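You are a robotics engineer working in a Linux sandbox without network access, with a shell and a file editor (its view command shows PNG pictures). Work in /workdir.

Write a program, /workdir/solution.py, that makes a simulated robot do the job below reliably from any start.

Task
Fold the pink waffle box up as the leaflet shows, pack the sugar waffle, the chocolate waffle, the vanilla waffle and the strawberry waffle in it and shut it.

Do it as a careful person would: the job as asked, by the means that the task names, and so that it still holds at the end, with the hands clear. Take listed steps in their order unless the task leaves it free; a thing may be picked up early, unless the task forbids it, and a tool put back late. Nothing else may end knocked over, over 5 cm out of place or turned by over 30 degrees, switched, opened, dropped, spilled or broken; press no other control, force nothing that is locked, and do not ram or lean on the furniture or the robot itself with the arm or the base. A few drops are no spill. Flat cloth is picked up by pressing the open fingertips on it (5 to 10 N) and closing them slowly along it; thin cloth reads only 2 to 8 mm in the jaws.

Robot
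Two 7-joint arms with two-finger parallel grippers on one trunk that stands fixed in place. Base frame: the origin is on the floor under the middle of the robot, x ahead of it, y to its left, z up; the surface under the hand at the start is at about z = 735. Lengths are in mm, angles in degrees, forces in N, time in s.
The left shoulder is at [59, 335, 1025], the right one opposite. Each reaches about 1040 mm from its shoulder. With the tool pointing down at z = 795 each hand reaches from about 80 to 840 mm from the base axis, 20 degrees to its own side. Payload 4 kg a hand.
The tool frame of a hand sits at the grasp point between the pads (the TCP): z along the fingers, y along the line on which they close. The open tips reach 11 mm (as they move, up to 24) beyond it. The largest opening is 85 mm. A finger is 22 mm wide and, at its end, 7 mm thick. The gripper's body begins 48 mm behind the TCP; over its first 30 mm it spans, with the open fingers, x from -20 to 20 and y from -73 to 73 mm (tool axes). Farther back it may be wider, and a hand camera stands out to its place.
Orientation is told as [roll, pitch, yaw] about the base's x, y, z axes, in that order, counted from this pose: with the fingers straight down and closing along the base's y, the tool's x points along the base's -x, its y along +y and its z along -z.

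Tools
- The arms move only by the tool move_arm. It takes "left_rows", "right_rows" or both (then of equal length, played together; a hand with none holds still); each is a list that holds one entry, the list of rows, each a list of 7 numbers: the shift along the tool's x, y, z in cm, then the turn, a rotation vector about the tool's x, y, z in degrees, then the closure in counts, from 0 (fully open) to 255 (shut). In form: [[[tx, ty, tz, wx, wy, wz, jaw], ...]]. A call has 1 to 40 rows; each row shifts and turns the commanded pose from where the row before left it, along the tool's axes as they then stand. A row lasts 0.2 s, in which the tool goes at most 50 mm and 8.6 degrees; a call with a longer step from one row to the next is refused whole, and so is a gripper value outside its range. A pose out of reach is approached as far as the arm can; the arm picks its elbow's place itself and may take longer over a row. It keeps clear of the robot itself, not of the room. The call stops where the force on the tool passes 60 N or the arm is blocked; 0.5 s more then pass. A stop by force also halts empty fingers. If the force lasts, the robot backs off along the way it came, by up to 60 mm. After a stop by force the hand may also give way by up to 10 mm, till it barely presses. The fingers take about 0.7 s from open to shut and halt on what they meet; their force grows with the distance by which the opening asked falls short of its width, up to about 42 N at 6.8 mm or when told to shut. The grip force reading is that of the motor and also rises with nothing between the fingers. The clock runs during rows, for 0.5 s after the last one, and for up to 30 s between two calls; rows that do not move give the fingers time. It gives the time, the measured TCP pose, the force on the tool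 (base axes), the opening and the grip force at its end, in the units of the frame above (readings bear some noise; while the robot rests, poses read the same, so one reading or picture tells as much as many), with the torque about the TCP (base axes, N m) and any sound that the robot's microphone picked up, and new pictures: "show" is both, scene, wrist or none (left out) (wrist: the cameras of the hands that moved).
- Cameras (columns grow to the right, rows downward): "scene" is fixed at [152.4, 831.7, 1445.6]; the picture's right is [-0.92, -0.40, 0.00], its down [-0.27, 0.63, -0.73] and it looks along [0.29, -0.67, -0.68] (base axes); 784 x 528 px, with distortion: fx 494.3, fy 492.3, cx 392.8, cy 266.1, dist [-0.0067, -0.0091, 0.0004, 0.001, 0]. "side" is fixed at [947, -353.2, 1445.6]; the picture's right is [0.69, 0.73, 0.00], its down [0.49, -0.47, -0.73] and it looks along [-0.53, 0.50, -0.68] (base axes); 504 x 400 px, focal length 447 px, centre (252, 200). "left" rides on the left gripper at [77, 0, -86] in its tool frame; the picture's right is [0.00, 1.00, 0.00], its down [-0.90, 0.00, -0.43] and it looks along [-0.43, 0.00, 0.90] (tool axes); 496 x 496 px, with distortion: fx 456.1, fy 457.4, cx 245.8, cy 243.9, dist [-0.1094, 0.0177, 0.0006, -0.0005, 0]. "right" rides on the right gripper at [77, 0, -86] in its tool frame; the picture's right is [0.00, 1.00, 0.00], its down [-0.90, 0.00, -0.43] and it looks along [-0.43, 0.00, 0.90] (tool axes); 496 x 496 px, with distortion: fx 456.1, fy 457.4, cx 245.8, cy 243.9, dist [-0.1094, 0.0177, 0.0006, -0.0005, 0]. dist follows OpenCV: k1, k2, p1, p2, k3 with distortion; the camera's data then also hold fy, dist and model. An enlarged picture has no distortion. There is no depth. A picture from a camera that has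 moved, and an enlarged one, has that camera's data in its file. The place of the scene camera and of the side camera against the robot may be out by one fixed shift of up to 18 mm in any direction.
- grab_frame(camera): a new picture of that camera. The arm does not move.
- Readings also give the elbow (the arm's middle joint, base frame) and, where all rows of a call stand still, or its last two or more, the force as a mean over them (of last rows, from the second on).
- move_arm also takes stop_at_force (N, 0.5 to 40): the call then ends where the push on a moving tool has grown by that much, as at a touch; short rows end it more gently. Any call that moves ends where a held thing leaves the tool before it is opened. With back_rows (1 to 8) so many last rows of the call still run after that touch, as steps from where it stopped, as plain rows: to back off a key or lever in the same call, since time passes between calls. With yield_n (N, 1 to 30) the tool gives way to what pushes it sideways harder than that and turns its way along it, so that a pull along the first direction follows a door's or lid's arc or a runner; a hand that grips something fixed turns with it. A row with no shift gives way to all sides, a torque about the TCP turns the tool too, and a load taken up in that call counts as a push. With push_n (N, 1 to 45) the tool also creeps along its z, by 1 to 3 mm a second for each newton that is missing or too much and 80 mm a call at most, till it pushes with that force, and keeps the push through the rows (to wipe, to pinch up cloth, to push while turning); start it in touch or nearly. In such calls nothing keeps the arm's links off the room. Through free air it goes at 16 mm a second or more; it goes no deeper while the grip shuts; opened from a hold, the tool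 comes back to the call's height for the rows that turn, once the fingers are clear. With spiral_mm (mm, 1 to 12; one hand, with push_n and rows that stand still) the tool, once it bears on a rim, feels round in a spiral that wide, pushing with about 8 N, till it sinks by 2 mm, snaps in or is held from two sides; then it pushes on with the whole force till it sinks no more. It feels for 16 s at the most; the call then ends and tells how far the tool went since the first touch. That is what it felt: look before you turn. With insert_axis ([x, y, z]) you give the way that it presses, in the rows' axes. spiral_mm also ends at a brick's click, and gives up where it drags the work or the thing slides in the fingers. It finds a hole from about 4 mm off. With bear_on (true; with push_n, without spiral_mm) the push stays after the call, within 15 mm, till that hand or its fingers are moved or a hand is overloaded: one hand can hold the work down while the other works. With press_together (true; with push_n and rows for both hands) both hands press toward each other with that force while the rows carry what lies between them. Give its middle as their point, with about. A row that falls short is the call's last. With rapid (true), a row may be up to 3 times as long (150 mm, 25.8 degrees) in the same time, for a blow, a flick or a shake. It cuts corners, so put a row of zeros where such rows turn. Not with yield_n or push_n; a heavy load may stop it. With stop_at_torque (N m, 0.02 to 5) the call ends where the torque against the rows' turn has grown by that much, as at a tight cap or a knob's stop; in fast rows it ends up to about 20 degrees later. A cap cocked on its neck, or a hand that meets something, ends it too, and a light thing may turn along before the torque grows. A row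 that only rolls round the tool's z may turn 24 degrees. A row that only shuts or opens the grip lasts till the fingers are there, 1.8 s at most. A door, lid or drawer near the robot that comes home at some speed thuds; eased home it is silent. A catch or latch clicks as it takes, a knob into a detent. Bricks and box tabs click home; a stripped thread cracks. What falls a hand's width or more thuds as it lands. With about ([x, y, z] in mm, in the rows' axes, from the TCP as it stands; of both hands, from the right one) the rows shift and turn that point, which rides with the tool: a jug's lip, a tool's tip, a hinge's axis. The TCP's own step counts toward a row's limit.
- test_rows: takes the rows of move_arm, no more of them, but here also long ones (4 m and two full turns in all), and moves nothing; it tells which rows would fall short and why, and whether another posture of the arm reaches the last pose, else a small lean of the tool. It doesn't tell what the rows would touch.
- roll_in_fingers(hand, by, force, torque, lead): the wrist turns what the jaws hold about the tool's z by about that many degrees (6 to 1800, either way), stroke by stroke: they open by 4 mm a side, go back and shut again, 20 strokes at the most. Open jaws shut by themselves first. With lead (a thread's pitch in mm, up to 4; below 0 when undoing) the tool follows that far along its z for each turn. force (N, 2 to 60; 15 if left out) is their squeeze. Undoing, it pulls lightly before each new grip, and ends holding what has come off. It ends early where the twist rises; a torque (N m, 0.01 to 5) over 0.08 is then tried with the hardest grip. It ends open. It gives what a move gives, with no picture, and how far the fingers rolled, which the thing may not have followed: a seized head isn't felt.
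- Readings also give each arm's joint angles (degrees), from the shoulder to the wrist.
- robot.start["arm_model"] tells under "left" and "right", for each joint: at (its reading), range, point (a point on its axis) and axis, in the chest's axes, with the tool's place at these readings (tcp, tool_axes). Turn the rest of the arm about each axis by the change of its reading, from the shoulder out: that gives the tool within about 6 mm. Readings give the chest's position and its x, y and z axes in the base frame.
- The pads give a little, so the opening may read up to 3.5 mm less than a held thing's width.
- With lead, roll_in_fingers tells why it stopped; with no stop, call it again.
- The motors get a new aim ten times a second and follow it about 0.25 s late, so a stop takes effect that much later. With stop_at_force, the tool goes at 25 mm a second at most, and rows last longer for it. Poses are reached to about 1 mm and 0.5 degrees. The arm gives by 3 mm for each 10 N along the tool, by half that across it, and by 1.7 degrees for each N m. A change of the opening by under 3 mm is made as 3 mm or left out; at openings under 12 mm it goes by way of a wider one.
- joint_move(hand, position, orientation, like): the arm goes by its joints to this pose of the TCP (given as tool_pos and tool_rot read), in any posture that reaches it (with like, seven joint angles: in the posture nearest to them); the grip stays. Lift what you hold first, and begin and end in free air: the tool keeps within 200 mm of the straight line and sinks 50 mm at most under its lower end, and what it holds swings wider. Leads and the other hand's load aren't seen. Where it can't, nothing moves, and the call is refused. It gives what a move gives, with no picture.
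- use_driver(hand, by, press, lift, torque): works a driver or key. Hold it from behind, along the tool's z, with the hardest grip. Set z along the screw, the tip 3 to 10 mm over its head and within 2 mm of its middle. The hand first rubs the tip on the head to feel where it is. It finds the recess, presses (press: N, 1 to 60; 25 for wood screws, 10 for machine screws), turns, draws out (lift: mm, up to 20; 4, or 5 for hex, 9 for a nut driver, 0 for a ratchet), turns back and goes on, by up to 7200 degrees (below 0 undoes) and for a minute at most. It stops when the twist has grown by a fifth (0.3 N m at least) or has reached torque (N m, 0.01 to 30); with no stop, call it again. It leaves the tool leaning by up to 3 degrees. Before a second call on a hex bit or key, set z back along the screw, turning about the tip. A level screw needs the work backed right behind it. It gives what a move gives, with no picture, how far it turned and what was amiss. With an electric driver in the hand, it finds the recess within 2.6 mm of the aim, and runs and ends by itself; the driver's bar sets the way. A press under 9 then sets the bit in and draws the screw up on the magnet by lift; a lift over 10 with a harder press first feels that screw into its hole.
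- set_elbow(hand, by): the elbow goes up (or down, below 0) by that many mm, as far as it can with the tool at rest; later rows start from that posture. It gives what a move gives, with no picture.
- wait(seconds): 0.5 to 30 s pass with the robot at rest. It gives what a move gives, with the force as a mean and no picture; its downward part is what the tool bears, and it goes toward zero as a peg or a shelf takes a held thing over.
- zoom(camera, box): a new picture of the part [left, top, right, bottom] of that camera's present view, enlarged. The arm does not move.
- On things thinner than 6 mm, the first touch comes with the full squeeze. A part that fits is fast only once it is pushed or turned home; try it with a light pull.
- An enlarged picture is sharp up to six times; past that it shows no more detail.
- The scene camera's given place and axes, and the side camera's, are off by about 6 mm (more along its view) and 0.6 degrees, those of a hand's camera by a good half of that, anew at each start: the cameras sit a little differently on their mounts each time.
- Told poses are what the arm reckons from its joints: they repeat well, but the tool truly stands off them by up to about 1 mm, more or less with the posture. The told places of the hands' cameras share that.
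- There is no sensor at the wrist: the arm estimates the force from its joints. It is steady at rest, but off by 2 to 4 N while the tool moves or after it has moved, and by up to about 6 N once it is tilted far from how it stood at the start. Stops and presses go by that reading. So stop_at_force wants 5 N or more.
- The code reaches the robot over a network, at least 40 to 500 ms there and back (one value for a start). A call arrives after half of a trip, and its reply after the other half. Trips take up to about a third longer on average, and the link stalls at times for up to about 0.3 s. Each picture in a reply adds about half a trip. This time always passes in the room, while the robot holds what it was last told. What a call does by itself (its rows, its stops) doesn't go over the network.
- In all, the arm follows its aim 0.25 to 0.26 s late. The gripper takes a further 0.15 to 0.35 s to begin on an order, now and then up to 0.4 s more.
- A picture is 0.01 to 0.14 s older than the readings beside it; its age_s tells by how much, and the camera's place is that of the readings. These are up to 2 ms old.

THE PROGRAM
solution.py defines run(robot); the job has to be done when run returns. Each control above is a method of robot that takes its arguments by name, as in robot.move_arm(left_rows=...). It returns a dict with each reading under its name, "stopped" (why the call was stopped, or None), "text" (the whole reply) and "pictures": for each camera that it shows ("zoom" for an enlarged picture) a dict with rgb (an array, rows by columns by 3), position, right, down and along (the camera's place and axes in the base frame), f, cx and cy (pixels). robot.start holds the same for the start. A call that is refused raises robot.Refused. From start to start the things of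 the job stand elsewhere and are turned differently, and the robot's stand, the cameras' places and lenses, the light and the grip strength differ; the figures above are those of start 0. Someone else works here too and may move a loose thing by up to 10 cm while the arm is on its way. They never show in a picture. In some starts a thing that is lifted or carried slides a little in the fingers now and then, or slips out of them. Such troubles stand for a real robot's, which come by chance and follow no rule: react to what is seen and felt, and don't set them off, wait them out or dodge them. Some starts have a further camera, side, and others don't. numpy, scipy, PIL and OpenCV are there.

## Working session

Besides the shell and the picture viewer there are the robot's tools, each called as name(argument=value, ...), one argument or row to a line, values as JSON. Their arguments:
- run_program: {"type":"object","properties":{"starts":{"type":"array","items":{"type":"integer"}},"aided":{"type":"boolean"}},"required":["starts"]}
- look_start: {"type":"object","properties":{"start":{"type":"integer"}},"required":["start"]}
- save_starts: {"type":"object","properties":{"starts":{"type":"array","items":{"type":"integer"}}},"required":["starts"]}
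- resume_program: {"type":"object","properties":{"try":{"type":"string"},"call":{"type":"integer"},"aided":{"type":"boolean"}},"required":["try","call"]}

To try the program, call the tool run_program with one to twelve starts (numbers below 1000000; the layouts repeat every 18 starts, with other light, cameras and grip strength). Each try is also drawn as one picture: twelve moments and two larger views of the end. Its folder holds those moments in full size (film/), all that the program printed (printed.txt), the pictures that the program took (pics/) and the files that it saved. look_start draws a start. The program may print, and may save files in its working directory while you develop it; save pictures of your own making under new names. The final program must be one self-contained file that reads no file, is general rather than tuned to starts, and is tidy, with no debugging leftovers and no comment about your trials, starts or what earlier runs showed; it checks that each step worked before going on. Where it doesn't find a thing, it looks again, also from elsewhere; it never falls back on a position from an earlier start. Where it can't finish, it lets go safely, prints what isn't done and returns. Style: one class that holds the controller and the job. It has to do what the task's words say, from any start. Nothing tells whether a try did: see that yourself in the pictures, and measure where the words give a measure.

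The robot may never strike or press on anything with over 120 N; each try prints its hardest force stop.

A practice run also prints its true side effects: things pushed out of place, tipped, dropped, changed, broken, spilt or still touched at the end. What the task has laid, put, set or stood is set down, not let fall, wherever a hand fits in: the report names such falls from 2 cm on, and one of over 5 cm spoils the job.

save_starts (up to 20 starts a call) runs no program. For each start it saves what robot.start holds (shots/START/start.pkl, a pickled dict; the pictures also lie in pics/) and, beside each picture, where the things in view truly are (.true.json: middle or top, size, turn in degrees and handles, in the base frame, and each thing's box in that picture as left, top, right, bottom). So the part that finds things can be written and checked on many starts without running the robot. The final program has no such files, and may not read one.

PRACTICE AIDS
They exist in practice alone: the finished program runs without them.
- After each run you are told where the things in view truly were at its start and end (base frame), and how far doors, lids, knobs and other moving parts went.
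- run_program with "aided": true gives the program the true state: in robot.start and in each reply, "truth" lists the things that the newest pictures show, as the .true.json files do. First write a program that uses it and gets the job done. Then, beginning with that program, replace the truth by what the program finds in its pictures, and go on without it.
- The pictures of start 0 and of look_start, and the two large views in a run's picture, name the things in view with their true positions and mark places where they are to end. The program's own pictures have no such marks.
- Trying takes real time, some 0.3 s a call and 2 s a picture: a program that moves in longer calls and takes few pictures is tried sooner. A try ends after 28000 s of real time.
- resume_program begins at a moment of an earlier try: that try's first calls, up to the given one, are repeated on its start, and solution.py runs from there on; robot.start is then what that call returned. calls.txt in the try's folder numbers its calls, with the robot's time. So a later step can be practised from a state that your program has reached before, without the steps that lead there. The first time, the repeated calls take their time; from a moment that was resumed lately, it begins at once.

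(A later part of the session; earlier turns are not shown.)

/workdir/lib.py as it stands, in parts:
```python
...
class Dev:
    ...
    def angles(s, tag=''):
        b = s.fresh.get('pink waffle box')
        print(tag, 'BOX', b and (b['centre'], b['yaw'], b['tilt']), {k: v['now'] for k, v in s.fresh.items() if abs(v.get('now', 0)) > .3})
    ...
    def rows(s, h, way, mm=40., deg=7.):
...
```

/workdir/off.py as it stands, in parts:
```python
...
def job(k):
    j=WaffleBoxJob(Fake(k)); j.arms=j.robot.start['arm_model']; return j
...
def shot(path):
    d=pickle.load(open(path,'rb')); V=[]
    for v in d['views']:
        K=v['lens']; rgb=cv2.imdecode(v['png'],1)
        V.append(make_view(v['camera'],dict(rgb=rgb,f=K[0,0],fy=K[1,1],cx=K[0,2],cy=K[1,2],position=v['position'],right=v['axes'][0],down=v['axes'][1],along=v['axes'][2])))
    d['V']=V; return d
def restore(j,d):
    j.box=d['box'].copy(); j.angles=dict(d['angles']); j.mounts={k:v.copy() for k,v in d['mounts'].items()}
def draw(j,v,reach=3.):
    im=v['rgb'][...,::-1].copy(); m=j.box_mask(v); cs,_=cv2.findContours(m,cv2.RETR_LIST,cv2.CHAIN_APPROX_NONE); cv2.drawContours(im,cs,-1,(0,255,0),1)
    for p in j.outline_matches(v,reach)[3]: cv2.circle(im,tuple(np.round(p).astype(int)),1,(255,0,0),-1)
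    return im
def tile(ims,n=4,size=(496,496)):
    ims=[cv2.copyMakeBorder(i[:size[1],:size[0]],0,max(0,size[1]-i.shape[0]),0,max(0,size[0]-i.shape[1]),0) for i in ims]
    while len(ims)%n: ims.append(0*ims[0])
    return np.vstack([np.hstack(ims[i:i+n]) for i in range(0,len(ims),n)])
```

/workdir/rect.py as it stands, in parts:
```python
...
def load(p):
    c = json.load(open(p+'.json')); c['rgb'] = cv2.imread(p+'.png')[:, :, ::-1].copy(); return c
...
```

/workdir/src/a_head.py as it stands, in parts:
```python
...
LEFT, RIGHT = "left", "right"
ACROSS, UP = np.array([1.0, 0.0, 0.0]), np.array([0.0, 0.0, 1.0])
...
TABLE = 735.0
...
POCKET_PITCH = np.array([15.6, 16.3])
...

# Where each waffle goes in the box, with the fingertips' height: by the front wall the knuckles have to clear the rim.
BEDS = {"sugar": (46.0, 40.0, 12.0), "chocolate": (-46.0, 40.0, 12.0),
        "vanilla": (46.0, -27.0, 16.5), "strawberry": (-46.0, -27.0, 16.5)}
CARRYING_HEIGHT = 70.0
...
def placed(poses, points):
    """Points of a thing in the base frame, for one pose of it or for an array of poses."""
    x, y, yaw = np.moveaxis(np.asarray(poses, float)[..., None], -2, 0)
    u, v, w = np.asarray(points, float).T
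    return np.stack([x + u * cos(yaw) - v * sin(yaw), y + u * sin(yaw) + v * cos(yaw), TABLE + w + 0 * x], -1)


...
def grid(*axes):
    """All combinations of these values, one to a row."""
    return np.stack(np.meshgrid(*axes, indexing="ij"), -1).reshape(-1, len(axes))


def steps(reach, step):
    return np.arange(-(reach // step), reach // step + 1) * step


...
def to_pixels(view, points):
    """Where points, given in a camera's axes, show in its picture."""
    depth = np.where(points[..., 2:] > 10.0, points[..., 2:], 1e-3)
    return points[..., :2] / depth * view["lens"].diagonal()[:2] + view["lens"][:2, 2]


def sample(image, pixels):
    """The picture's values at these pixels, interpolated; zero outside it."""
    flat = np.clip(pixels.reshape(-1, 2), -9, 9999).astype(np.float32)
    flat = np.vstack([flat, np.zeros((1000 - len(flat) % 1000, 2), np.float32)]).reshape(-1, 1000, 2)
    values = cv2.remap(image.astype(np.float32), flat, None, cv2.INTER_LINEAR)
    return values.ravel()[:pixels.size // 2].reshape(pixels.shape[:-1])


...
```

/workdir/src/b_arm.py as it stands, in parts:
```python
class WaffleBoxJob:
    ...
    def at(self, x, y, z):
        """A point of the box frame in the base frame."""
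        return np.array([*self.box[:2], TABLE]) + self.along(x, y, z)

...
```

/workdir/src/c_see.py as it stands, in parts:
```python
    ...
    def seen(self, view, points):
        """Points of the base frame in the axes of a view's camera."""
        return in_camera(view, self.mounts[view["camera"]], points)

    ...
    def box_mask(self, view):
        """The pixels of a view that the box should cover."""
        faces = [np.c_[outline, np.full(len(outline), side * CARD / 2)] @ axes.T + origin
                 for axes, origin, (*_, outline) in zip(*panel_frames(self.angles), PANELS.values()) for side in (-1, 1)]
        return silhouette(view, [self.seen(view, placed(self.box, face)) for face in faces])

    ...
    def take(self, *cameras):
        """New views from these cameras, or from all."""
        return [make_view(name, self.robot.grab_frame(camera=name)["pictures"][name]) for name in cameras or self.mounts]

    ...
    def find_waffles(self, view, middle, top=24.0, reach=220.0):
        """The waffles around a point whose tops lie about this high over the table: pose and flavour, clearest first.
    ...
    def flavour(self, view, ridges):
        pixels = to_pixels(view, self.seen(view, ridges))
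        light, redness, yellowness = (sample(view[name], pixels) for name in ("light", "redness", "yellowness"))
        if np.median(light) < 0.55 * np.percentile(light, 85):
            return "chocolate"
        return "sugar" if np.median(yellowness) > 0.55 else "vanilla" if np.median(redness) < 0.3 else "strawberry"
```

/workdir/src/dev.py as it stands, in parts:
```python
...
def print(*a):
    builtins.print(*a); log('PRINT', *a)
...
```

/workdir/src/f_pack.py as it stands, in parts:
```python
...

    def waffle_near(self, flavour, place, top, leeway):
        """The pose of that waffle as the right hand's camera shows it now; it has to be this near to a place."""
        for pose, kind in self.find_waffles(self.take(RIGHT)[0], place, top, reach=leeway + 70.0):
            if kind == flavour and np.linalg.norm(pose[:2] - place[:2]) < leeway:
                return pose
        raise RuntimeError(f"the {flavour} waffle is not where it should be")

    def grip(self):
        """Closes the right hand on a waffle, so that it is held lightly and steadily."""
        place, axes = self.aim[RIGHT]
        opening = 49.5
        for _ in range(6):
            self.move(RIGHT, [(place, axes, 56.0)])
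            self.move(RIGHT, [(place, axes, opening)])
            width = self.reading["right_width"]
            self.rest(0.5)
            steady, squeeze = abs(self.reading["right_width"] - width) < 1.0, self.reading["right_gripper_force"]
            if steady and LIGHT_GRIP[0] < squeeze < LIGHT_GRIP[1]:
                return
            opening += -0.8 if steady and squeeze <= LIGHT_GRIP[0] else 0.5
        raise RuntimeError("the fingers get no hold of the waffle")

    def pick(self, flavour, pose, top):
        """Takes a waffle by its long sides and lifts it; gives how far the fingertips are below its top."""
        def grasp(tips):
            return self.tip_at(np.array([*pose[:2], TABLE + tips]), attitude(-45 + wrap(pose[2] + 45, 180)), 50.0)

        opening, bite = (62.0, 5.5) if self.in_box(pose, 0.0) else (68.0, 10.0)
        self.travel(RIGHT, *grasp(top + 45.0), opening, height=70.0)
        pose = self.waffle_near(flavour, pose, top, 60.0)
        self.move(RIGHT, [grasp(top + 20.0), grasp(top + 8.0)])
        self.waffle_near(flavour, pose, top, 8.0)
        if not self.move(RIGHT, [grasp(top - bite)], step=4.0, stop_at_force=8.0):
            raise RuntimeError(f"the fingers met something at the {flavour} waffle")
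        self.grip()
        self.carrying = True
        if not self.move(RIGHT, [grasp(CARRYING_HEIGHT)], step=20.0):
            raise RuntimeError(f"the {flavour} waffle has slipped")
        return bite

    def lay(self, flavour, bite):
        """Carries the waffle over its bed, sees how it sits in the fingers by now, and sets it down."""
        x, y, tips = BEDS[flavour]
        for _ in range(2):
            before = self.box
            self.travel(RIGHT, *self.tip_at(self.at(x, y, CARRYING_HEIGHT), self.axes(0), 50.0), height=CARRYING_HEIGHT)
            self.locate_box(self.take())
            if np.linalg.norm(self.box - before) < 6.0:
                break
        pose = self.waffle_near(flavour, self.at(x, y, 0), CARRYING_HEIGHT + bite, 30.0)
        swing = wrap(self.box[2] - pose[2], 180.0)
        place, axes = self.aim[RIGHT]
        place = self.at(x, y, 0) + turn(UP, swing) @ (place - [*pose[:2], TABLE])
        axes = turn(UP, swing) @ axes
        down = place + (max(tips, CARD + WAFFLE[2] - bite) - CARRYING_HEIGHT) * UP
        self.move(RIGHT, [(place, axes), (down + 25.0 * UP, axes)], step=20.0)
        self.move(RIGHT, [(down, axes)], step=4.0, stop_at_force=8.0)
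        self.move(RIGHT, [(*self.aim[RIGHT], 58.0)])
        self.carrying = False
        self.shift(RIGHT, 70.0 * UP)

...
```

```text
truly, at the end (base frame, mm): pink waffle box middle [477.0, 122.0, 736.0], turned -3.0 degrees; sugar waffle middle [527.0, 161.0, 747.0], turned -3.0 degrees; pink waffle box inside top [477.0, 124.0, 737.0], turned -3.0 degrees; chocolate waffle middle [517.0, -167.0, 749.0], turned -71.0 degrees; vanilla waffle middle [405.0, -89.0, 749.0], turned -69.0 degrees; strawberry waffle middle [475.0, -61.0, 749.0], turned -65.0 degrees; pink waffle box lid flap middle [489.0, 371.0, 885.0], turned to 61.5 degrees (shut 90.0, open 0.0); pink waffle box lid middle [486.0, 310.0, 816.0], turned to -0.3 degrees (shut 90.0, open 0.0); pink waffle box wall top middle [474.0, 39.0, 785.0], turned to 83.7 degrees (shut 90.0, open 0.0); pink waffle box right lid wing middle [587.0, 297.0, 833.0], turned to 90.3 degrees (shut 90.0, open 0.0); pink waffle box left lid wing middle [383.0, 306.0, 833.0], turned to 90.6 degrees (shut 90.0, open 0.0); pink waffle box front wall middle [473.0, 37.0, 761.0], turned to 89.4 degrees (shut 90.0, open 0.0); pink waffle box inner wall middle [474.0, 43.0, 762.0], turned to 95.4 degrees (shut 90.0, open 0.0); pink waffle box right side middle [584.0, 118.0, 761.0], turned to 89.4 degrees (shut 90.0, open 0.0); pink waffle box left side middle [371.0, 127.0, 761.0], turned to 88.9 degrees (shut 90.0, open 0.0); pink waffle box back wall middle [482.0, 227.0, 751.0], turned to 38.0 degrees (shut 90.0, open 0.0)
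truly, parts that move: pink waffle box front wall turns from 90 (shut) to 0 (open) degrees: -0 at the start, -0 to 90.5 on the way, 89.4 at the end; pink waffle box wall top turns from 90 (shut) to 0 (open) degrees: -0 at the start, -0 to 99.8 on the way, 83.7 at the end; pink waffle box inner wall turns from 90 (shut) to 0 (open) degrees: -0 at the start, -0 to 108 on the way, 95.4 at the end; pink waffle box left front ear turns from 90 (shut) to 0 (open) degrees: -0 at the start, -8 to 146.4 on the way, 89.6 at the end; pink waffle box right front ear turns from 90 (shut) to 0 (open) degrees: -0 at the start, -6.2 to 146.6 on the way, 89.6 at the end; pink waffle box left side turns from 90 (shut) to 0 (open) degrees: 0 at the start, 0 to 139.7 on the way, 88.9 at the end; pink waffle box right side turns from 90 (shut) to 0 (open) degrees: 0 at the start, 0 to 138.8 on the way, 89.4 at the end; pink waffle box back wall turns from 90 (shut) to 0 (open) degrees: -0 at the start, -0.2 to 89.6 on the way, 38 at the end
n: the chocolate waffle is not where it should be.
Trying again: the chocolate waffle is not where it should be.
Trying again: the chocolate waffle is not where it should be.
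Trying again: the chocolate waffle is not where it should be.
Trying again: the chocolate waffle is not where it should be.
Trying again: the chocolate waffle is not where it should be.
Trying again: the chocolate waffle did not get into the box.
Trying again: the chocolate waffle is not where it should be.
Trying again: the chocolate waffle is not where it should be.
Trying again: the chocolate waffle is not where it should be.
Trying again: the chocolate waffle is not where it should be.
Trying again: the chocolate waffle is not where it should be.
Trying again: the chocolate waffle is not where it should be.
Trying again: the chocolate waffle is not where it should be.
Trying again: the chocolate waffle is not where it should be.
Trying again: the chocolate waffle is not where it should be.
Trying again: the chocolate waffle is not where it should be.
Trying again: the chocolate waffle did not get into the box.
Trying again: the chocolate waffle is not where it should be.
Trying again: the chocolate waffle is not where it should be.
Trying again: the chocolate waffle is not where it should be.
Trying again: the chocolate waffle is not where it should be.
Trying again: the chocolate waffle is not where it should be.
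Trying again: the chocolate waffle is not where it should be.
Trying again: the chocolate waffle is not where it should be.
Trying again: the chocolate waffle is not where it should be.
Trying again: the chocolate waffle is not where it should be.
Trying again: the chocolate waffle is not where it should be.
Trying again: the chocolate waffle did not get into the box.
Trying again: the chocolate waffle is not where it should be.
Trying again: the chocolate waffle is not where it should be.
Trying again: the chocolate waffle is not where it should be.
Trying again: the chocolate waffle is not where it should be.
Trying again: the chocolate waffle is not where it should be.
Trying again: the chocolate waffle is not where it should be.
Trying again: the chocolate waffle is not where it should be.
Trying again: the chocolate waffle is not where it should be.
Trying again: the chocolate waffle is not where it should be.
Trying again: the chocolate waffle is not where it should be.
Trying again: the chocolate waffle did not get into the box.
TROUBLE the packing would not fold

start 122: the program ran to its end; ended at 660 s after 450 calls; force stops 0; side effects: none; picture: runs/044_start122/film.png
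truly, at the start (base frame, mm): pink waffle box middle [424.0, 200.0, 736.0], turned -26.0 degrees; sugar waffle middle [478.0, -133.0, 749.0], turned 70.0 degrees; pink waffle box inside top [424.0, 202.0, 737.0], turned -26.0 degrees; chocolate waffle middle [408.0, -105.0, 749.0], turned 65.0 degrees; vanilla waffle middle [435.0, -239.0, 749.0], turned 67.0 degrees; strawberry waffle middle [365.0, -210.0, 749.0], turned 71.0 degrees; waffle tray middle [422.0, -172.0, 741.0], turned -22.0 degrees; pink waffle box right side middle [541.0, 144.0, 736.0], turned to 0.0 degrees (shut 90.0, open 0.0); pink waffle box back wall middle [471.0, 299.0, 736.0], turned to -0.0 degrees (shut 90.0, open 0.0); pink waffle box right back ear middle [588.0, 242.0, 736.0], turned to 0.0 degrees (shut 90.0, open 0.0); pink waffle box front wall middle [376.0, 101.0, 736.0], turned to -0.0 degrees (shut 90.0, open 0.0); pink waffle box right front ear middle [493.0, 43.0, 736.0], turned to -0.0 degrees (shut 90.0, open 0.0); pink waffle box lid middle [517.0, 395.0, 736.0], turned to 0.0 degrees (shut 90.0, open 0.0); pink waffle box right lid wing middle [628.0, 345.0, 736.0], turned to 0.0 degrees (shut 90.0, open 0.0); waffle box leaflet middle [783.0, 144.0, 868.0], turned -79.0 degrees; pink waffle box wall top middle [364.0, 77.0, 736.0], turned to -0.0 degrees (shut 90.0, open 0.0)
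truly, at the end (base frame, mm): pink waffle box middle [494.0, 91.0, 736.0], turned 0.0 degrees; pink waffle box inside top [494.0, 93.0, 737.0], turned 0.0 degrees; pink waffle box wall top middle [495.0, 8.0, 785.0], turned to 84.2 degrees (shut 90.0, open 0.0); pink waffle box front wall middle [495.0, 6.0, 761.0], turned to 89.4 degrees (shut 90.0, open 0.0); pink waffle box lid flap middle [495.0, 16.0, 758.0], turned to 85.1 degrees (shut 90.0, open 0.0); pink waffle box lid middle [494.0, 98.0, 782.0], turned to 94.7 degrees (shut 90.0, open 0.0); pink waffle box right lid wing middle [597.0, 95.0, 762.0], turned to 89.9 degrees (shut 90.0, open 0.0); pink waffle box left lid wing middle [392.0, 95.0, 762.0], turned to 89.7 degrees (shut 90.0, open 0.0); pink waffle box right side middle [601.0, 92.0, 761.0], turned to 89.8 degrees (shut 90.0, open 0.0); pink waffle box left side middle [388.0, 91.0, 761.0], turned to 89.6 degrees (shut 90.0, open 0.0); pink waffle box back wall middle [494.0, 178.0, 761.0], turned to 87.6 degrees (shut 90.0, open 0.0); waffle tray middle [422.0, -172.0, 741.0], turned -22.0 degrees; waffle box leaflet middle [783.0, 144.0, 868.0], turned -79.0 degrees
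truly, parts that move: pink waffle box right side turns from 90 (shut) to 0 (open) degrees: 0 at the start, 0 to 136.8 on the way, 89.8 at the end; pink waffle box back wall turns from 90 (shut) to 0 (open) degrees: -0 at the start, -0.2 to 90.5 on the way, 87.6 at the end; pink waffle box right back ear turns from 90 (shut) to 0 (open) degrees: 0 at the start, -2.4 to 148.7 on the way, 89.4 at the end; pink waffle box front wall turns from 90 (shut) to 0 (open) degrees: -0 at the start, -0 to 90.9 on the way, 89.4 at the end; pink waffle box right front ear turns from 90 (shut) to 0 (open) degrees: -0 at the start, -2.4 to 146.3 on the way, 89.6 at the end; pink waffle box lid turns from 90 (shut) to 0 (open) degrees: 0 at the start, -0.4 to 94.7 on the way, 94.7 at the end; pink waffle box right lid wing turns from 90 (shut) to 0 (open) degrees: 0 at the start, 0 to 155.5 on the way, 89.9 at the end; pink waffle box wall top turns from 90 (shut) to 0 (open) degrees: -0 at the start, -0 to 99.4 on the way, 84.2 at the end
ALL DONE, clicks 2

start 125: the program ran to its end; ended at 28 s after 9 calls; force stops 0; side effects: none; picture: runs/044_start125/film.png
truly, at the start (base frame, mm): pink waffle box middle [367.0, 151.0, 736.0], turned -17.0 degrees; sugar waffle middle [414.0, -273.0, 749.0], turned -31.0 degrees; pink waffle box inside top [367.0, 153.0, 737.0], turned -17.0 degrees; chocolate waffle middle [455.0, -210.0, 749.0], turned -36.0 degrees; vanilla waffle middle [318.0, -211.0, 749.0], turned -34.0 degrees; strawberry waffle middle [360.0, -147.0, 749.0], turned -30.0 degrees; pink waffle box right back ear middle [523.0, 218.0, 736.0], turned to 0.0 degrees (shut 90.0, open 0.0); pink waffle box right side middle [492.0, 113.0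, 736.0], turned to 0.0 degrees (shut 90.0, open 0.0); waffle box leaflet middle [735.0, 184.0, 868.0], turned -79.0 degrees; pink waffle box back wall middle [399.0, 257.0, 736.0], turned to -0.0 degrees (shut 90.0, open 0.0); pink waffle box right lid wing middle [547.0, 326.0, 736.0], turned to 0.0 degrees (shut 90.0, open 0.0); pink waffle box right front ear middle [459.0, 6.0, 736.0], turned to -0.0 degrees (shut 90.0, open 0.0); pink waffle box lid middle [430.0, 358.0, 736.0], turned to 0.0 degrees (shut 90.0, open 0.0); pink waffle box front wall middle [335.0, 46.0, 736.0], turned to -0.0 degrees (shut 90.0, open 0.0); waffle tray middle [387.0, -210.0, 741.0], turned -123.0 degrees; pink waffle box wall top middle [327.0, 20.0, 736.0], turned to -0.0 degrees (shut 90.0, open 0.0)
truly, at the end (base frame, mm): pink waffle box middle [367.0, 151.0, 736.0], turned -17.0 degrees; sugar waffle middle [414.0, -273.0, 749.0], turned -31.0 degrees; pink waffle box inside top [367.0, 153.0, 737.0], turned -17.0 degrees; chocolate waffle middle [455.0, -210.0, 749.0], turned -36.0 degrees; vanilla waffle middle [318.0, -211.0, 749.0], turned -34.0 degrees; strawberry waffle middle [360.0, -147.0, 749.0], turned -30.0 degrees; pink waffle box front wall middle [335.0, 46.0, 736.0], turned to -0.0 degrees (shut 90.0, open 0.0); pink waffle box back wall middle [399.0, 257.0, 736.0], turned to -0.0 degrees (shut 90.0, open 0.0); pink waffle box wall top middle [327.0, 20.0, 736.0], turned to -0.0 degrees (shut 90.0, open 0.0); pink waffle box inner wall middle [319.0, -5.0, 736.0], turned to -0.0 degrees (shut 90.0, open 0.0); pink waffle box right front ear middle [459.0, 6.0, 736.0], turned to -0.0 degrees (shut 90.0, open 0.0); pink waffle box right side middle [492.0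, 113.0, 736.0], turned to 0.0 degrees (shut 90.0, open 0.0); pink waffle box left side middle [242.0, 189.0, 736.0], turned to 0.0 degrees (shut 90.0, open 0.0); pink waffle box right back ear middle [523.0, 218.0, 736.0], turned to 0.0 degrees (shut 90.0, open 0.0); pink waffle box left back ear middle [274.0, 294.0, 736.0], turned to 0.0 degrees (shut 90.0, open 0.0); pink waffle box left front ear middle [210.0, 82.0, 736.0], turned to -0.0 degrees (shut 90.0, open 0.0)
truly, parts that move: pink waffle box right back ear turns from 90 (shut) to 0 (open) degrees: 0 at the start, 0 to 0 on the way, 0 at the end; pink waffle box right side turns from 90 (shut) to 0 (open) degrees: 0 at the start, 0 to 0 on the way, 0 at the end; pink waffle box back wall turns from 90 (shut) to 0 (open) degrees: -0 at the start, -0 to -0 on the way, -0 at the end; pink waffle box right lid wing turns from 90 (shut) to 0 (open) degrees: 0 at the start, 0 to 0 on the way, 0 at the end; pink waffle box right front ear turns from 90 (shut) to 0 (open) degrees: -0 at the start, -0 to -0 on the way, -0 at the end; pink waffle box lid turns from 90 (shut) to 0 (open) degrees: 0 at the start, 0 to 0 on the way, 0 at the end; pink waffle box front wall turns from 90 (shut) to 0 (open) degrees: -0 at the start, -0 to -0 on the way, -0 at the end; pink waffle box wall top turns from 90 (shut) to 0 (open) degrees: -0 at the start, -0 to -0 on the way, -0 at the end
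TROUBLE the right hand did not get to its place

start 115: the program ran to its end; ended at 665 s after 430 calls; force stops 0; side effects: none; picture: runs/044_start115/film.png
truly, at the start (base frame, mm): pink waffle box middle [417.0, 227.0, 736.0], turned 9.0 degrees; sugar waffle middle [411.0, -136.0, 749.0], turned 164.0 degrees; pink waffle box inside top [417.0, 229.0, 737.0], turned 9.0 degrees; chocolate waffle middle [388.0, -208.0, 749.0], turned 159.0 degrees; vanilla waffle middle [520.0, -170.0, 749.0], turned 161.0 degrees; strawberry waffle middle [497.0, -243.0, 749.0], turned 165.0 degrees; waffle tray middle [454.0, -189.0, 741.0], turned 72.0 degrees; pink waffle box right side middle [546.0, 247.0, 736.0], turned to 0.0 degrees (shut 90.0, open 0.0); pink waffle box right front ear middle [563.0, 137.0, 736.0], turned to -0.0 degrees (shut 90.0, open 0.0); pink waffle box front wall middle [434.0, 119.0, 736.0], turned to -0.0 degrees (shut 90.0, open 0.0); pink waffle box right back ear middle [529.0, 355.0, 736.0], turned to 0.0 degrees (shut 90.0, open 0.0); pink waffle box back wall middle [401.0, 336.0, 736.0], turned to -0.0 degrees (shut 90.0, open 0.0); pink waffle box wall top middle [438.0, 92.0, 736.0], turned to -0.0 degrees (shut 90.0, open 0.0); pink waffle box inner wall middle [442.0, 65.0, 736.0], turned to -0.0 degrees (shut 90.0, open 0.0); pink waffle box left side middle [288.0, 208.0, 736.0], turned to 0.0 degrees (shut 90.0, open 0.0); waffle box leaflet middle [795.0, 197.0, 868.0], turned -77.0 degrees
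truly, at the end (base frame, mm): pink waffle box middle [480.0, 44.0, 736.0], turned 0.0 degrees; pink waffle box inside top [480.0, 45.0, 737.0], turned 0.0 degrees; pink waffle box wall top middle [481.0, -39.0, 785.0], turned to 84.1 degrees (shut 90.0, open 0.0); pink waffle box front wall middle [481.0, -42.0, 761.0], turned to 89.4 degrees (shut 90.0, open 0.0); pink waffle box inner wall middle [481.0, -36.0, 762.0], turned to 95.0 degrees (shut 90.0, open 0.0); pink waffle box lid flap middle [481.0, -32.0, 758.0], turned to 85.1 degrees (shut 90.0, open 0.0); pink waffle box lid middle [480.0, 50.0, 782.0], turned to 94.7 degrees (shut 90.0, open 0.0); waffle tray middle [454.0, -189.0, 741.0], turned 72.0 degrees; pink waffle box left lid wing middle [379.0, 48.0, 762.0], turned to 92.2 degrees (shut 90.0, open 0.0); pink waffle box right lid wing middle [583.0, 48.0, 762.0], turned to 90.5 degrees (shut 90.0, open 0.0); pink waffle box left side middle [374.0, 44.0, 761.0], turned to 89.6 degrees (shut 90.0, open 0.0); pink waffle box right side middle [587.0, 44.0, 761.0], turned to 89.7 degrees (shut 90.0, open 0.0); pink waffle box back wall middle [480.0, 131.0, 761.0], turned to 87.6 degrees (shut 90.0, open 0.0); waffle box leaflet middle [795.0, 197.0, 868.0], turned -77.0 degrees
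truly, parts that move: pink waffle box right side turns from 90 (shut) to 0 (open) degrees: 0 at the start, 0 to 138.6 on the way, 89.7 at the end; pink waffle box right front ear turns from 90 (shut) to 0 (open) degrees: -0 at the start, -5.7 to 146.4 on the way, 89.6 at the end; pink waffle box front wall turns from 90 (shut) to 0 (open) degrees: -0 at the start, -0 to 90.8 on the way, 89.4 at the end; pink waffle box right back ear turns from 90 (shut) to 0 (open) degrees: 0 at the start, -5.7 to 146.3 on the way, 89.4 at the end; pink waffle box back wall turns from 90 (shut) to 0 (open) degrees: -0 at the start, -0.2 to 90.5 on the way, 87.6 at the end; pink waffle box wall top turns from 90 (shut) to 0 (open) degrees: -0 at the start, -0 to 99.2 on the way, 84.1 at the end; pink waffle box inner wall turns from 90 (shut) to 0 (open) degrees: -0 at the start, -0 to 107.4 on the way, 95 at the end; pink waffle box left side turns from 90 (shut) to 0 (open) degrees: 0 at the start, 0 to 139.7 on the way, 89.6 at the end
ALL DONE, clicks 2
```

```bash
cd /workdir; cat runs/044_start125/log.txt | cut -c1-330; for r in 108 109 121; do echo $r; awk '/MARK back wall/{f=1} f' runs/044_start$r/log.txt | grep -B7 -m1 PRINT | sed -E 's/ q \[[^]]*\] gap[0-9]+//; s/lag \[[^]]*\] //' | cut -c1-200; done
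```

```text
#1 15s r tip [-28.7 384.5 349.9] lag [-285.8  220.3 -109.9] att [-176    0    0] F [-0.9 -0.2 -1. ] w85.3 g0.0 q [ 10  11 -37  88   6  84 123] gap318 
#2 17s l tip [  0.4  90.3 309.8] lag [-133.2   -5.9  -70.5] att [-151    0    0] F [-0.5 -2.3  0.2] w85.3 g0.0 q [-16   9 -42  98   6  76 137] gap296 
#5 22s l tip [ 39.5 200.  309.6] lag [ 0.6 -0.   0. ] att [14  0  0] F [-0.7 -3.   0.4] w85.3 g0.0 q [ 14   7 -30  99   4  76 -45] gap197 
#7 26s l tip [ -0.6 120.  310.2] lag [ 0.7 -0.  -0.6] att [99  0  0] F [-0.1  0.5 -0.1] w85.3 g0.1 q [  11    7  -16   97    2   76 -113] gap267 
#9 28s r tip [-21.3 262.  318.3] lag [  21.3 -380.4  -93.6] att [-155    0   -9] F [-1.6 -0.4 -1.3] w85.3 g0.1 q [ 32  34 -40  64  22  97 124] gap96 
     > right hand out of reach, approached as far as the arm can: row 5 (row 5: the arm would meet the other arm; short by 43.0 mm and 8.0 degrees)
PRINT TROUBLE the right hand did not get to its place
108
   waffles suga [535.9 147.4  -1. ] err [ 0.9 -1.6  0. ]
#320 545s r tip [ -11.3 -300.5  220.5] att [-90   0 -25] F [ 1.   3.3 -0.9] w85.2 g0.1 
   waffles stra [ 453. -100.  143.] err [ 1. -2.  0.] vani [ 404.1 -158.4  139.3] err [ 0.1 -1.4  0.3] choc [ 541.3 -173.7  137.4] err [ 1.3 -2.7  0.4]
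#322 548s r tip [  54.6 -283.1   73. ] att [-42   0   0] F [ 1.2  1.  -1.1] w68.4 g0.1 
   waffles choc [ 542.  -172.   137.3] err [ 2.  -1.   0.3]
#324 550s r tip [  55.1 -281.5   35.9] att [-42   0   0] F [ 0.3  1.9 -0.8] w68.4 g0.1 
   waffles stra [ 541.7 -171.3  137. ] err [ 89.7 -73.3  -6. ]
PRINT Trying again: the chocolate waffle is not where it should be.
109
   waffles suga [538.7  97.1  -1. ] err [-0.3 -1.9 -1. ]
#320 534s r tip [ -89.7 -304.2  220.8] att [-90   0 -25] F [-1.8 -1.5  1.7] w85.1 g0.2 
   waffles vani [ 470.3 -236.   132. ] err [ 0.3 -1.   0. ] stra [ 414.7 -288.   136. ] err [-0.3 -1.   0. ] choc [ 335.4 -204.4  130.3] err [-0.6 -0.4  0.3]
#322 537s r tip [-156.4 -262.1   72.7] att [-50   0   0] F [-0.6 -2.  -0.1] w68.3 g0.0 
   waffles choc [ 338.1 -205.1  130.4] err [ 2.1 -1.1  0.4] stra [ 404.4 -277.1  136. ] err [-10.6   9.9   0. ]
#324 538s r tip [-154.1 -263.3   36.7] att [-50   0   0] F [-1.3 -2.8 -0.6] w68.3 g0.1 
   waffles choc [ 363.4 -188.4  131. ] err [ 2.4 -1.4  0. ]
PRINT Trying again: the chocolate waffle is not where it should be.
121
   waffles suga [527.  160.5 176.6] err [ 0.  -0.5 -0.4]
#321 504s r tip [  -0.3 -279.3  220.1] att [-87   1 -25] F [ 0.6  0.1 -0.5] w85.2 g0.1 
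   waffles stra [475.7 -61.  114.7] err [ 0.7  0.  -0.3] vani [405.  -88.7 110.7] err [ 0.   0.3 -0.3] choc [ 517.7 -168.   108.7] err [ 0.7 -1.  -0.3]
#323 507s r tip [  55.6 -290.3   72.2] att [-69   0   0] F [ 1.3 -0.  -0.7] w67.9 g0.0 
   waffles choc [ 518.4 -168.   108.7] err [ 1.4 -1.  -0.3]
#325 508s r tip [  56.2 -290.2   35. ] att [-69   0   0] F [ 2.3 -0.1  0.8] w67.9 g0.1 
   waffles stra [ 518.7 -168.   108.7] err [  43.7 -107.    -6.3]
PRINT Trying again: the chocolate waffle is not where it should be.
```

```bash
cd /workdir; cat > t14.py <<'E'
from off import *
from multiprocessing import Pool
ridges = np.vstack([grid(np.arange(-2.5, 3), steps(1, 1.0), [0.0]), grid(steps(2, 1.0), np.arange(-1.5, 2), [0.0])])*(*POCKET_PITCH,0)
def one(p):
    d=pickle.load(open(p,'rb'))
    if d['step']!='packing' or len(d['views'])!=1 or d['n']>560: return None
    d=shot(p); j=job(0); restore(j,d); v=d['V'][0]; T={k.split()[0]:t for k,t in d['truth'].items() if k.endswith(' waffle') and t['n']==d['n']}
    out=[]
    for fl,t in T.items():
        c=np.array(t['centre']); top=c[2]+10-TABLE
        for q,f in j.find_waffles(v,c,top,reach=70.):
            if np.linalg.norm(q[:2]-c[:2])<6:
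                px=to_pixels(v,j.seen(v,placed(q,ridges+top*UP))); L,R,Y=(sample(v[n],px) for n in ('light','redness','yellowness'))
                g=steps(45,1.),steps(30,1.); P=to_pixels(v,j.seen(v,placed(q,grid(*g,[top]))))
                im=np.stack([sample(v['rgb'][...,k],P).reshape(91,61) for k in (2,1,0)],-1).astype(np.uint8)
                out.append(dict(p=p,fl=fl,f=f,dist=np.linalg.norm(v['position']-c),ratio=np.median(L)/np.percentile(L,85),L=np.median(L),R=np.median(R),Y=np.median(Y),im=im))
    return out
if __name__=='__main__':
    R=[x for o in Pool(4).map(one, sorted(glob.glob('runs/037_*/shot_0[2-5]*.pkl')+glob.glob('runs/044_*/shot_0[2-5]*.pkl'))) if o for x in o]
    pickle.dump(R,open('/tmp/fl.pkl','wb'))
    for fl in BEDS:
        for nm,lo,hi in (('far',250,999),('mid',165,250),('near',0,165)):
            S=[r for r in R if r['fl']==fl and lo<r['dist']<=hi]
            print(fl,nm,len(S),'wrong',sum(r['f']!=fl for r in S),*[f"{k} {np.round(np.percentile([r[k] for r in S],[0,5,50,95,100]),2).tolist()}" for k in ('ratio','L','R','Y')])
    rng=np.random.default_rng(0); rows=[]
    for fl in BEDS:
        S=[r for r in R if r['fl']==fl]; S=[r for r in S if r['f']!=fl][:6]+[S[i] for i in rng.permutation(len(S))]; rows.append(np.hstack([r['im'] for r in S[:16]]))
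    cv2.imwrite('/tmp/a.png',cv2.resize(np.vstack(rows),None,fx=1.6,fy=1.6))
E
python3 t14.py
```

```text
sugar far 130 wrong 0 ratio [0.85, 0.88, 0.91, 0.93, 0.96] L [82.23, 86.91, 102.53, 126.5, 152.76] R [0.34, 0.41, 0.47, 0.55, 0.55] Y [0.6, 0.7, 0.83, 0.9, 0.91]
sugar mid 40 wrong 0 ratio [0.8, 0.82, 0.91, 0.94, 0.94] L [58.34, 64.89, 94.87, 123.95, 130.38] R [0.35, 0.4, 0.48, 0.56, 0.59] Y [0.66, 0.74, 0.86, 0.97, 1.02]
sugar near 30 wrong 0 ratio [0.79, 0.8, 0.86, 0.9, 0.92] L [68.0, 70.58, 96.06, 119.13, 135.21] R [0.37, 0.39, 0.46, 0.55, 0.55] Y [0.67, 0.72, 0.84, 0.97, 0.99]
chocolate far 125 wrong 0 ratio [0.18, 0.22, 0.28, 0.37, 0.51] L [17.69, 20.43, 29.53, 41.15, 82.22] R [0.27, 0.35, 0.53, 0.63, 0.69] Y [0.14, 0.16, 0.32, 0.4, 0.43]
chocolate mid 76 wrong 1 ratio [0.2, 0.23, 0.37, 0.52, 0.67] L [11.71, 15.17, 36.93, 51.81, 57.7] R [0.29, 0.33, 0.5, 0.63, 0.66] Y [0.15, 0.18, 0.33, 0.43, 0.46]
chocolate near 51 wrong 20 ratio [0.18, 0.2, 0.36, 0.65, 0.66] L [15.13, 17.22, 32.67, 56.24, 58.6] R [0.31, 0.33, 0.49, 0.57, 0.59] Y [0.19, 0.25, 0.33, 0.41, 0.42]
vanilla far 128 wrong 0 ratio [0.84, 0.88, 0.97, 0.99, 0.99] L [138.09, 149.74, 178.41, 205.75, 226.7] R [0.06, 0.07, 0.11, 0.17, 0.2] Y [0.12, 0.15, 0.21, 0.28, 0.32]
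vanilla mid 18 wrong 0 ratio [0.78, 0.81, 0.95, 0.98, 0.98] L [128.34, 133.13, 178.62, 208.26, 209.22] R [0.07, 0.07, 0.11, 0.18, 0.2] Y [0.13, 0.16, 0.19, 0.29, 0.31]
vanilla near 26 wrong 0 ratio [0.61, 0.68, 0.78, 0.93, 0.94] L [90.59, 99.3, 126.56, 182.31, 190.96] R [0.06, 0.07, 0.11, 0.19, 0.23] Y [0.1, 0.15, 0.2, 0.25, 0.32]
strawberry far 128 wrong 0 ratio [0.87, 0.91, 0.95, 0.97, 0.98] L [77.42, 88.4, 109.14, 129.25, 145.69] R [0.41, 0.45, 0.56, 0.66, 0.71] Y [-0.05, -0.03, 0.02, 0.07, 0.12]
strawberry mid 31 wrong 0 ratio [0.85, 0.87, 0.93, 0.96, 0.97] L [83.14, 93.86, 110.04, 126.68, 126.81] R [0.44, 0.46, 0.54, 0.64, 0.7] Y [-0.03, -0.0, 0.02, 0.09, 0.13]
strawberry near 26 wrong 0 ratio [0.74, 0.77, 0.84, 0.93, 0.95] L [59.49, 64.64, 83.99, 115.15, 116.78] R [0.46, 0.5, 0.59, 0.68, 0.7] Y [-0.13, -0.07, 0.0, 0.07, 0.11]
```

View /tmp/a.png

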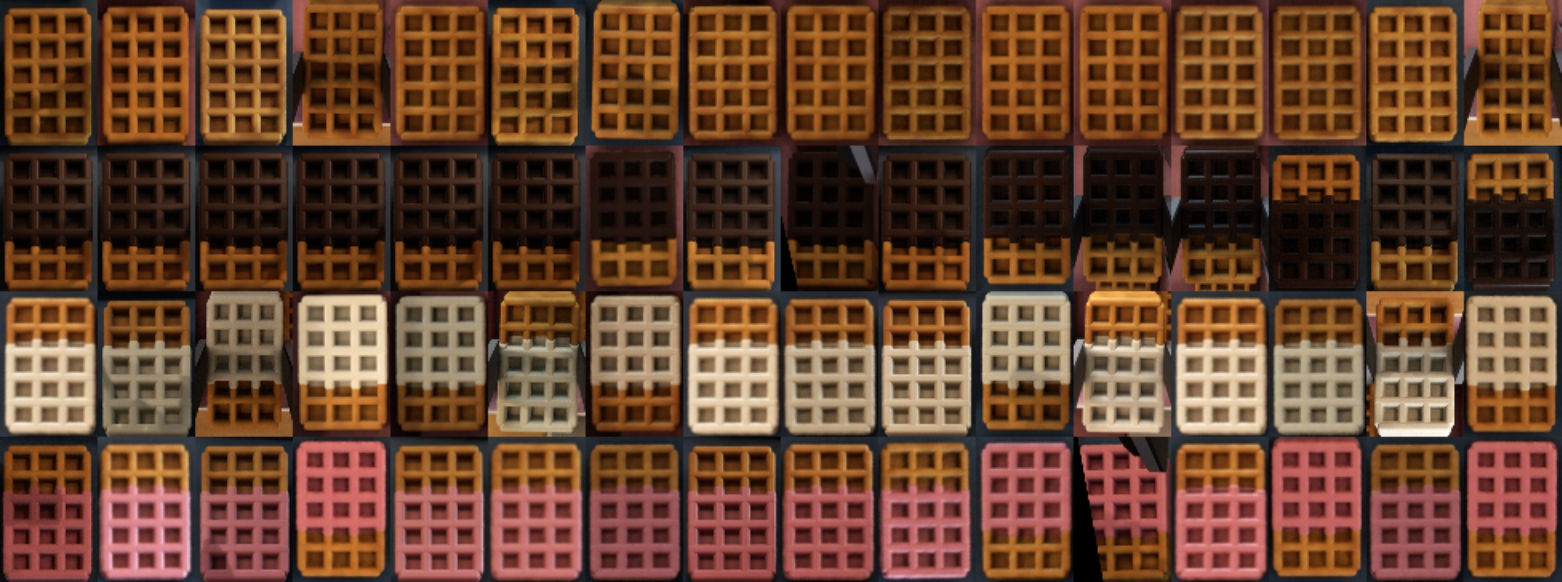

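```bash
cd /workdir; cat > t15.py <<'E'
import pickle, numpy as np
R=pickle.load(open('/tmp/fl.pkl','rb'))
P={"sugar": (0.88, 0.47, 0.8), "chocolate": (0.42, 0.48, 0.33), "vanilla": (0.84, 0.12, 0.2), "strawberry": (0.88, 0.56, 0.02)}
for fl in P:
    M=[]
    for r in R:
        if r['fl']==fl:
            x=np.array([r['ratio'],r['R'],r['Y']]); d={k:np.linalg.norm(x-v) for k,v in P.items()}
            M.append(min((d[k]**2-d[fl]**2)/2/np.linalg.norm(np.subtract(P[k],P[fl])) for k in P if k!=fl))
    print(fl,np.round(np.percentile(M,[0,1,5,50]),2))
E
python3 t15.py
python3 - <<'E'
p='/workdir/src/c_see.py'; s=open(p).read()
old=s[s.index("        if np.median(light) < 0.55"):]
new='''        look = np.array([np.median(light) / np.percentile(light, 85), np.median(redness), np.median(yellowness)])
        return min(FLAVOURS, key=lambda flavour: np.linalg.norm(look - FLAVOURS[flavour]))
'''
open(p,'w').write(s.replace(old,new))
p='/workdir/src/a_head.py'; s=open(p).read()
s=s.replace('''# Where each waffle goes''','''# How the waffles' ridges look: their lightness against the lightest part, their redness and their yellowness.
FLAVOURS = {"sugar": (0.88, 0.47, 0.8), "chocolate": (0.42, 0.48, 0.33),
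            "vanilla": (0.84, 0.12, 0.2), "strawberry": (0.88, 0.56, 0.02)}

# Where each waffle goes''')
open(p,'w').write(s)
E
cat runs/044_start125/calls.txt | head -12; grep -E "tool_pos|joint angles" runs/044_start125/texts.txt | tail -8; python3 - <<'E'
import pickle
d=pickle.load(open('/workdir/runs/044_start125/shot_0004.pkl','rb')); print(d['box'], d['true_box'])
E
```

```text
sugar [0.11 0.19 0.24 0.36]
chocolate [-0.01  0.    0.1   0.35]
vanilla [0.07 0.14 0.19 0.24]
strawberry [0.14 0.15 0.16 0.24]
1 14.9 s joint_move
2 16.7 s joint_move
3 16.8 s grab_frame
4 17.0 s grab_frame
5 22.4 s move_arm
6 22.5 s grab_frame
7 25.8 s move_arm
8 25.9 s grab_frame
9 27.6 s move_arm
left_tool_pos: [376.7, 175.0, 1055.6]
left_joint angles: [11.4, 7.4, -16.4, 97.2, 2.1, 75.9, -113.2]
right_tool_pos: [340.2, -88.5, 1095.3]
right_joint angles: [9.9, 10.7, -37.4, 87.9, 6.5, 83.6, 122.5]
left_tool_pos: [376.6, 175.6, 1054.6]
left_joint angles: [11.4, 7.4, -16.4, 97.4, 2.1, 75.7, -113.1]
right_tool_pos: [362.9, 33.8, 1063.6]
right_joint angles: [32.0, 33.9, -39.9, 64.5, 22.2, 97.0, 123.7]
[404.9859802  291.64080331 166.05567732] [367.         151.         -16.93093171]
```

```bash
cd /workdir; sed -i 's/"chocolate": (0.42, 0.48, 0.33)/"chocolate": (0.52, 0.48, 0.34)/' t15.py src/a_head.py; python3 t15.py; python3 - <<'E'
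p='/workdir/src/f_pack.py'; s=open(p).read()
old=s[s.index("    def waffle_near("):s.index("    def grip(")]
new='''    def waffle_near(self, place, top, leeway):
        """The pose and the flavour of the waffle that the right hand's camera shows this near to a place."""
        for pose, flavour in self.find_waffles(self.take(RIGHT)[0], place, top, reach=90.0):
            if np.linalg.norm(pose[:2] - place[:2]) < leeway:
                return pose, flavour
        raise RuntimeError("the waffle is not where it should be")

'''
s=s.replace(old,new)
s=s.replace('''        pose = self.waffle_near(flavour, pose, top, 60.0)
''','''        pose, kind = self.waffle_near(pose, top, 25.0)
        if kind != flavour:
            raise RuntimeError(f"the {flavour} waffle is not where it should be")
''')
s=s.replace("self.waffle_near(flavour, pose, top, 8.0)","self.waffle_near(pose, top, 8.0)")
s=s.replace("pose = self.waffle_near(flavour, self.at(x, y, 0), CARRYING_HEIGHT + bite, 30.0)","pose, _ = self.waffle_near(self.at(x, y, 0), CARRYING_HEIGHT + bite, 25.0)")
open(p,'w').write(s)
E
grep -c . runs/044_start117/log.txt; grep -E "STEP|DRAG|MARK|ok=False" runs/044_start117/log.txt | cut -c1-120; for r in runs/044_*; do echo $r $(grep -c DRAG $r/log.txt) $(grep -c ok=False $r/log.txt) $(grep -E "^==" $r/log.txt | sed -E 's/.*wood \[([^]]*)\].*/\1/' | tr ' ' '\n' | sort -n | tail -1) $(grep -E "^==" $r/log.txt | sed -E 's/.*len ([0-9]+) .*/\1/' | sort -n | head -1); done
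```

```text
sugar [0.11 0.17 0.23 0.33]
chocolate [0.03 0.03 0.1  0.36]
vanilla [0.05 0.11 0.17 0.24]
strawberry [0.14 0.15 0.16 0.24]
404
@@ MARK survey call 20 clock 31.6
STEP far wall box [388.8 275.2  -5.3] margin [61.1]
@@ MARK far wall call 45 clock 84.2
DRAG far wall [388.5 277.2  -5.1] -> [456. 204.   0.]
STEP near wall box [455.5 203.9   0.1] margin [6.8]
@@ MARK near wall call 85 clock 157.0
STEP back ears box [456.7 204.8  -0.1] margin [11.5]
@@ MARK back ears call 112 clock 205.2
DRAG far wall [456.9 205.3  -0.1] -> [440. 244.   0.]
STEP front ears box [438.5 244.    0. ] margin [21.7]
@@ MARK front ears call 154 clock 284.3
DRAG far wall [438.2 244.    0. ] -> [472. 228.   0.]
STEP front wall box [471.  227.2  -0.1] margin [21.9]
@@ MARK front wall call 205 clock 382.6
DRAG far wall [470.8 227.8  -0.1] -> [456. 154.  -3.]
STEP far wing box [454.5 153.3  -2.9] margin [6.4]
@@ MARK far wing call 248 clock 462.0
DRAG far wall [455.8 155.   -2.6] -> [492.  98.   0.]
STEP near wing box [491.3  98.    0. ] margin [20.6]
@@ MARK near wing call 289 clock 539.6
STEP flap box [492.6  99.   -0.1] margin [22.6]
@@ MARK flap call 316 clock 595.2
STEP back wall box [493.3 100.1  -0. ] margin [22.]
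@@ MARK back wall call 340 clock 639.3
STEP packing box [492.5  99.9   0.2] margin [22.7]
@@ MARK packing call 442 clock 784.1
STEP lid box [492.4 100.2   0.2] margin [22.8]
STEP lid box [492.7  99.3  -0. ] margin [22.5]
STEP lid box [492.8  99.1   0.1] margin [22.3]
@@ MARK lid call 551 clock 975.1
runs/044_start108 2 0 16 1940
runs/044_start109 2 0 18 1935
runs/044_start110 2 1 24 1510
runs/044_start112 2 1 28 2090
runs/044_start113 2 0 15 2035
runs/044_start114 2 1 21 1745
runs/044_start115 2 1 20 1700
runs/044_start117 5 0 19 1245
runs/044_start118 3 0 15 1330
runs/044_start121 2 0 14 1845
runs/044_start122 3 1 21 2505
runs/044_start125 0 0
```

```bash
cd /workdir; awk '/MARK packing/{f=1} f' runs/044_start117/log.txt | grep -E "^==|PRINT" | cut -c1-220; grep -H ok=False runs/044_*/log.txt | cut -c6-200; for r in runs/044_*; do grep -E "^==.* lid .*bwa" $r/log.txt | tail -1 | sed -E 's/.*(err \[[^]]*\]).*(wood \[[^]]*\]).*(bwa.*)/\1 \2 \3/'; done
```

```text
== #447 lid ok=True box [492.1 100.3   0. ] err [-2.3  0.7 -0.3] len 1525 wood [13  0  4  5] fwa=84/89.9 rim=79/84.1 cpu0.5
== #454 lid ok=True box [492.1 100.   -0. ] err [-2.3  0.4 -0.3] len 1415 wood [13  0  3  7] fwa=84/89.9 rim=79/84.1 cpu0.5
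== #479 lid ok=True box [492.7  99.3  -0. ] err [-2.1  0.3 -0. ] len 2185 wood [6 5 4 4] fwa=84/89.9 nwa=84/89.6 rim=79/84.1 bwa=89/87.6 lid=82/94.6 flap=79/85.1 cpu0.9
== #484 lid ok=True box [492.5 100.2  -0.2] err [-2.3  1.2 -0.2] len 1515 wood [8 0 8 4] fwa=84/89.9 nwa=84/89.6 rim=79/84.1 lid=82/94.6 flap=79/85.1 cpu0.5
== #491 lid ok=True box [492.5 100.2  -0.2] err [-2.3  1.  -0.2] len 1245 wood [9 0 5 4] fwa=84/89.9 nwa=84/89.6 rim=79/84.1 lid=82/94.6 flap=79/85.2 cpu0.6
== #515 lid ok=True box [492.8  99.1   0.1] err [-2.   0.1  0.1] len 2120 wood [7 5 3 4] fwa=84/89.8 nwa=84/89.6 rim=79/84.1 bwa=89/87.6 lid=82/94.6 flap=79/85.2 cpu1.1
== #520 lid ok=True box [492.7 100.2  -0.2] err [-2.1  1.2 -0.2] len 1455 wood [8 0 6 4] fwa=84/89.8 nwa=84/89.6 rim=79/84.1 lid=82/94.6 flap=79/85.2 cpu0.6
== #527 lid ok=True box [492.5 100.2  -0.2] err [-2.3  1.2 -0.2] len 1330 wood [8 0 7 4] fwa=84/89.8 nwa=84/89.6 rim=79/84.2 lid=82/94.6 flap=79/85.2 cpu0.6
== #551 lid ok=True box [492.9  99.1   0. ] err [-2.1  0.3  0. ] len 2020 wood [5 4 3 1] fwa=84/89.8 nwa=84/89.6 rim=79/84.2 bwa=89/87.6 lid=87/94.6 flap=78/85.1 cpu1.2
PRINT ALL DONE, clicks 2
044_start110/log.txt:== #387 packing ok=False box [490.2  75.5  -0.3] err [-0.8 -1.7 -0.3] len 1690 wood [ 2 24  3  5] fwa=84/89.9 rim=90/83.3 iwa=90/95.8 cpu0.5
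044_start112/log.txt:== #314 packing ok=False box [496.2  57.6   0.4] err [1.3 1.1 0.3] len 2325 wood [ 4 28  5  3] fwa=82/89.8 iwa=90/95.6 cpu0.5
044_start114/log.txt:== #314 packing ok=False box [473.9 125.6  -2.9] err [0.1 1.2 0.1] len 2050 wood [11 21  5  7] fwa=82/89.7 nwa=83/88.9 rim=90/84.2 cpu0.5
044_start115/log.txt:== #381 packing ok=False box [479.9  44.2  -0. ] err [-1.1  0.4 -0. ] len 1775 wood [ 9 20  4 11] fwa=82/89.7 nwa=83/88.9 rim=91/84.1 cpu0.5
044_start122/log.txt:== #331 packing ok=False box [494.8  90.    0.2] err [-0.2  1.4  0. ] len 2875 wood [ 1 21  5  6] fwa=81/89.8 nwa=83/88.9 rim=90/84.2 cpu0.5
err [-0.5 -2.9  0.2] wood [0 8 3 2] bwa=87/87.6 lid=90/94.7 flap=87/85.1 cpu1.2
err [-0.6  0.5 -0.1] wood [3 4 4 1] bwa=90/87.6 lid=91/94.7 flap=88/85.1 cpu1.0
err [-0.3 -0.7  0.1] wood [5 4 3 0] bwa=89/87.6 lid=93/94.7 flap=74/85.1 cpu1.0
err [1.2 0.4 0.1] wood [0 4 3 3] bwa=89/87.6 lid=91/94.7 flap=88/85.1 cpu1.0
err [ 1.8  0.8 -0.1] wood [13  5  4  0] bwa=89/87.6 lid=91/94.7 flap=88/85.1 cpu1.0
err [ 0.6  0.2 -0.1] wood [10  4  3  1] bwa=89/87.6 lid=89/94.3 flap=77/85.5 cpu1.6
err [-3.4  1.   0. ] wood [2 3 5 4] bwa=89/87.6 lid=88/94.7 flap=88/85.1 cpu1.0
err [-2.1  0.3  0. ] wood [5 4 3 1] bwa=89/87.6 lid=87/94.6 flap=78/85.1 cpu1.2
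err [-1.3  0.3  0.1] wood [0 4 1 0] bwa=89/87.6 lid=91/94.7 flap=88/85.1 cpu1.0
err [-0.6  0.9 -0.1] wood [1 5 3 2] bwa=90/87.6 lid=91/94.7 flap=88/85.1 cpu1.0
```

```bash
cd /workdir; cat > t9.py <<'E'
from off import *
import sys
d=shot(sys.argv[1]); j=job(0); restore(j,d)
ims=[]
for v in d['V']:
    sc=[]
    for a in np.arange(56,105,4.):
        j.angles['lid']=a; m=j.box_mask(v).astype(bool); area=(np.linalg.norm(v["position"] - j.at(0, 0, 0)) / v["lens"][0, 0]) ** 2
        sc.append(min(area,1.5)*(int(v['pink'][m].sum())-int(v['wood'][m].sum())))
    print(v['camera'], (np.array(sc)-sc[-4]).astype(int))
for a in (93.,80.):
    j.angles['lid']=a
    for v in d['V']:
        im=draw(j,v)
        if v['camera']=='scene': im=im[:496,144:640]
        ims.append(im)
cv2.imwrite('/tmp/a.png',tile(ims,len(ims)//2))
E
python3 t9.py runs/044_start117/shot_0479.pkl
```

```text
scene [-135  -87  -55  -45  -19  -12    4   66   87    0    0    0    0]
right [-3824 -3361 -2853 -2236 -1578  -889  -292     0     0     0     0     0     0]
left [-38  -4   0   0   0   0   0   0   0   0   0   0   0]
side [-2034 -1777 -1503 -1233  -967  -724  -451  -243   -15     0     0   -30  -103]
```

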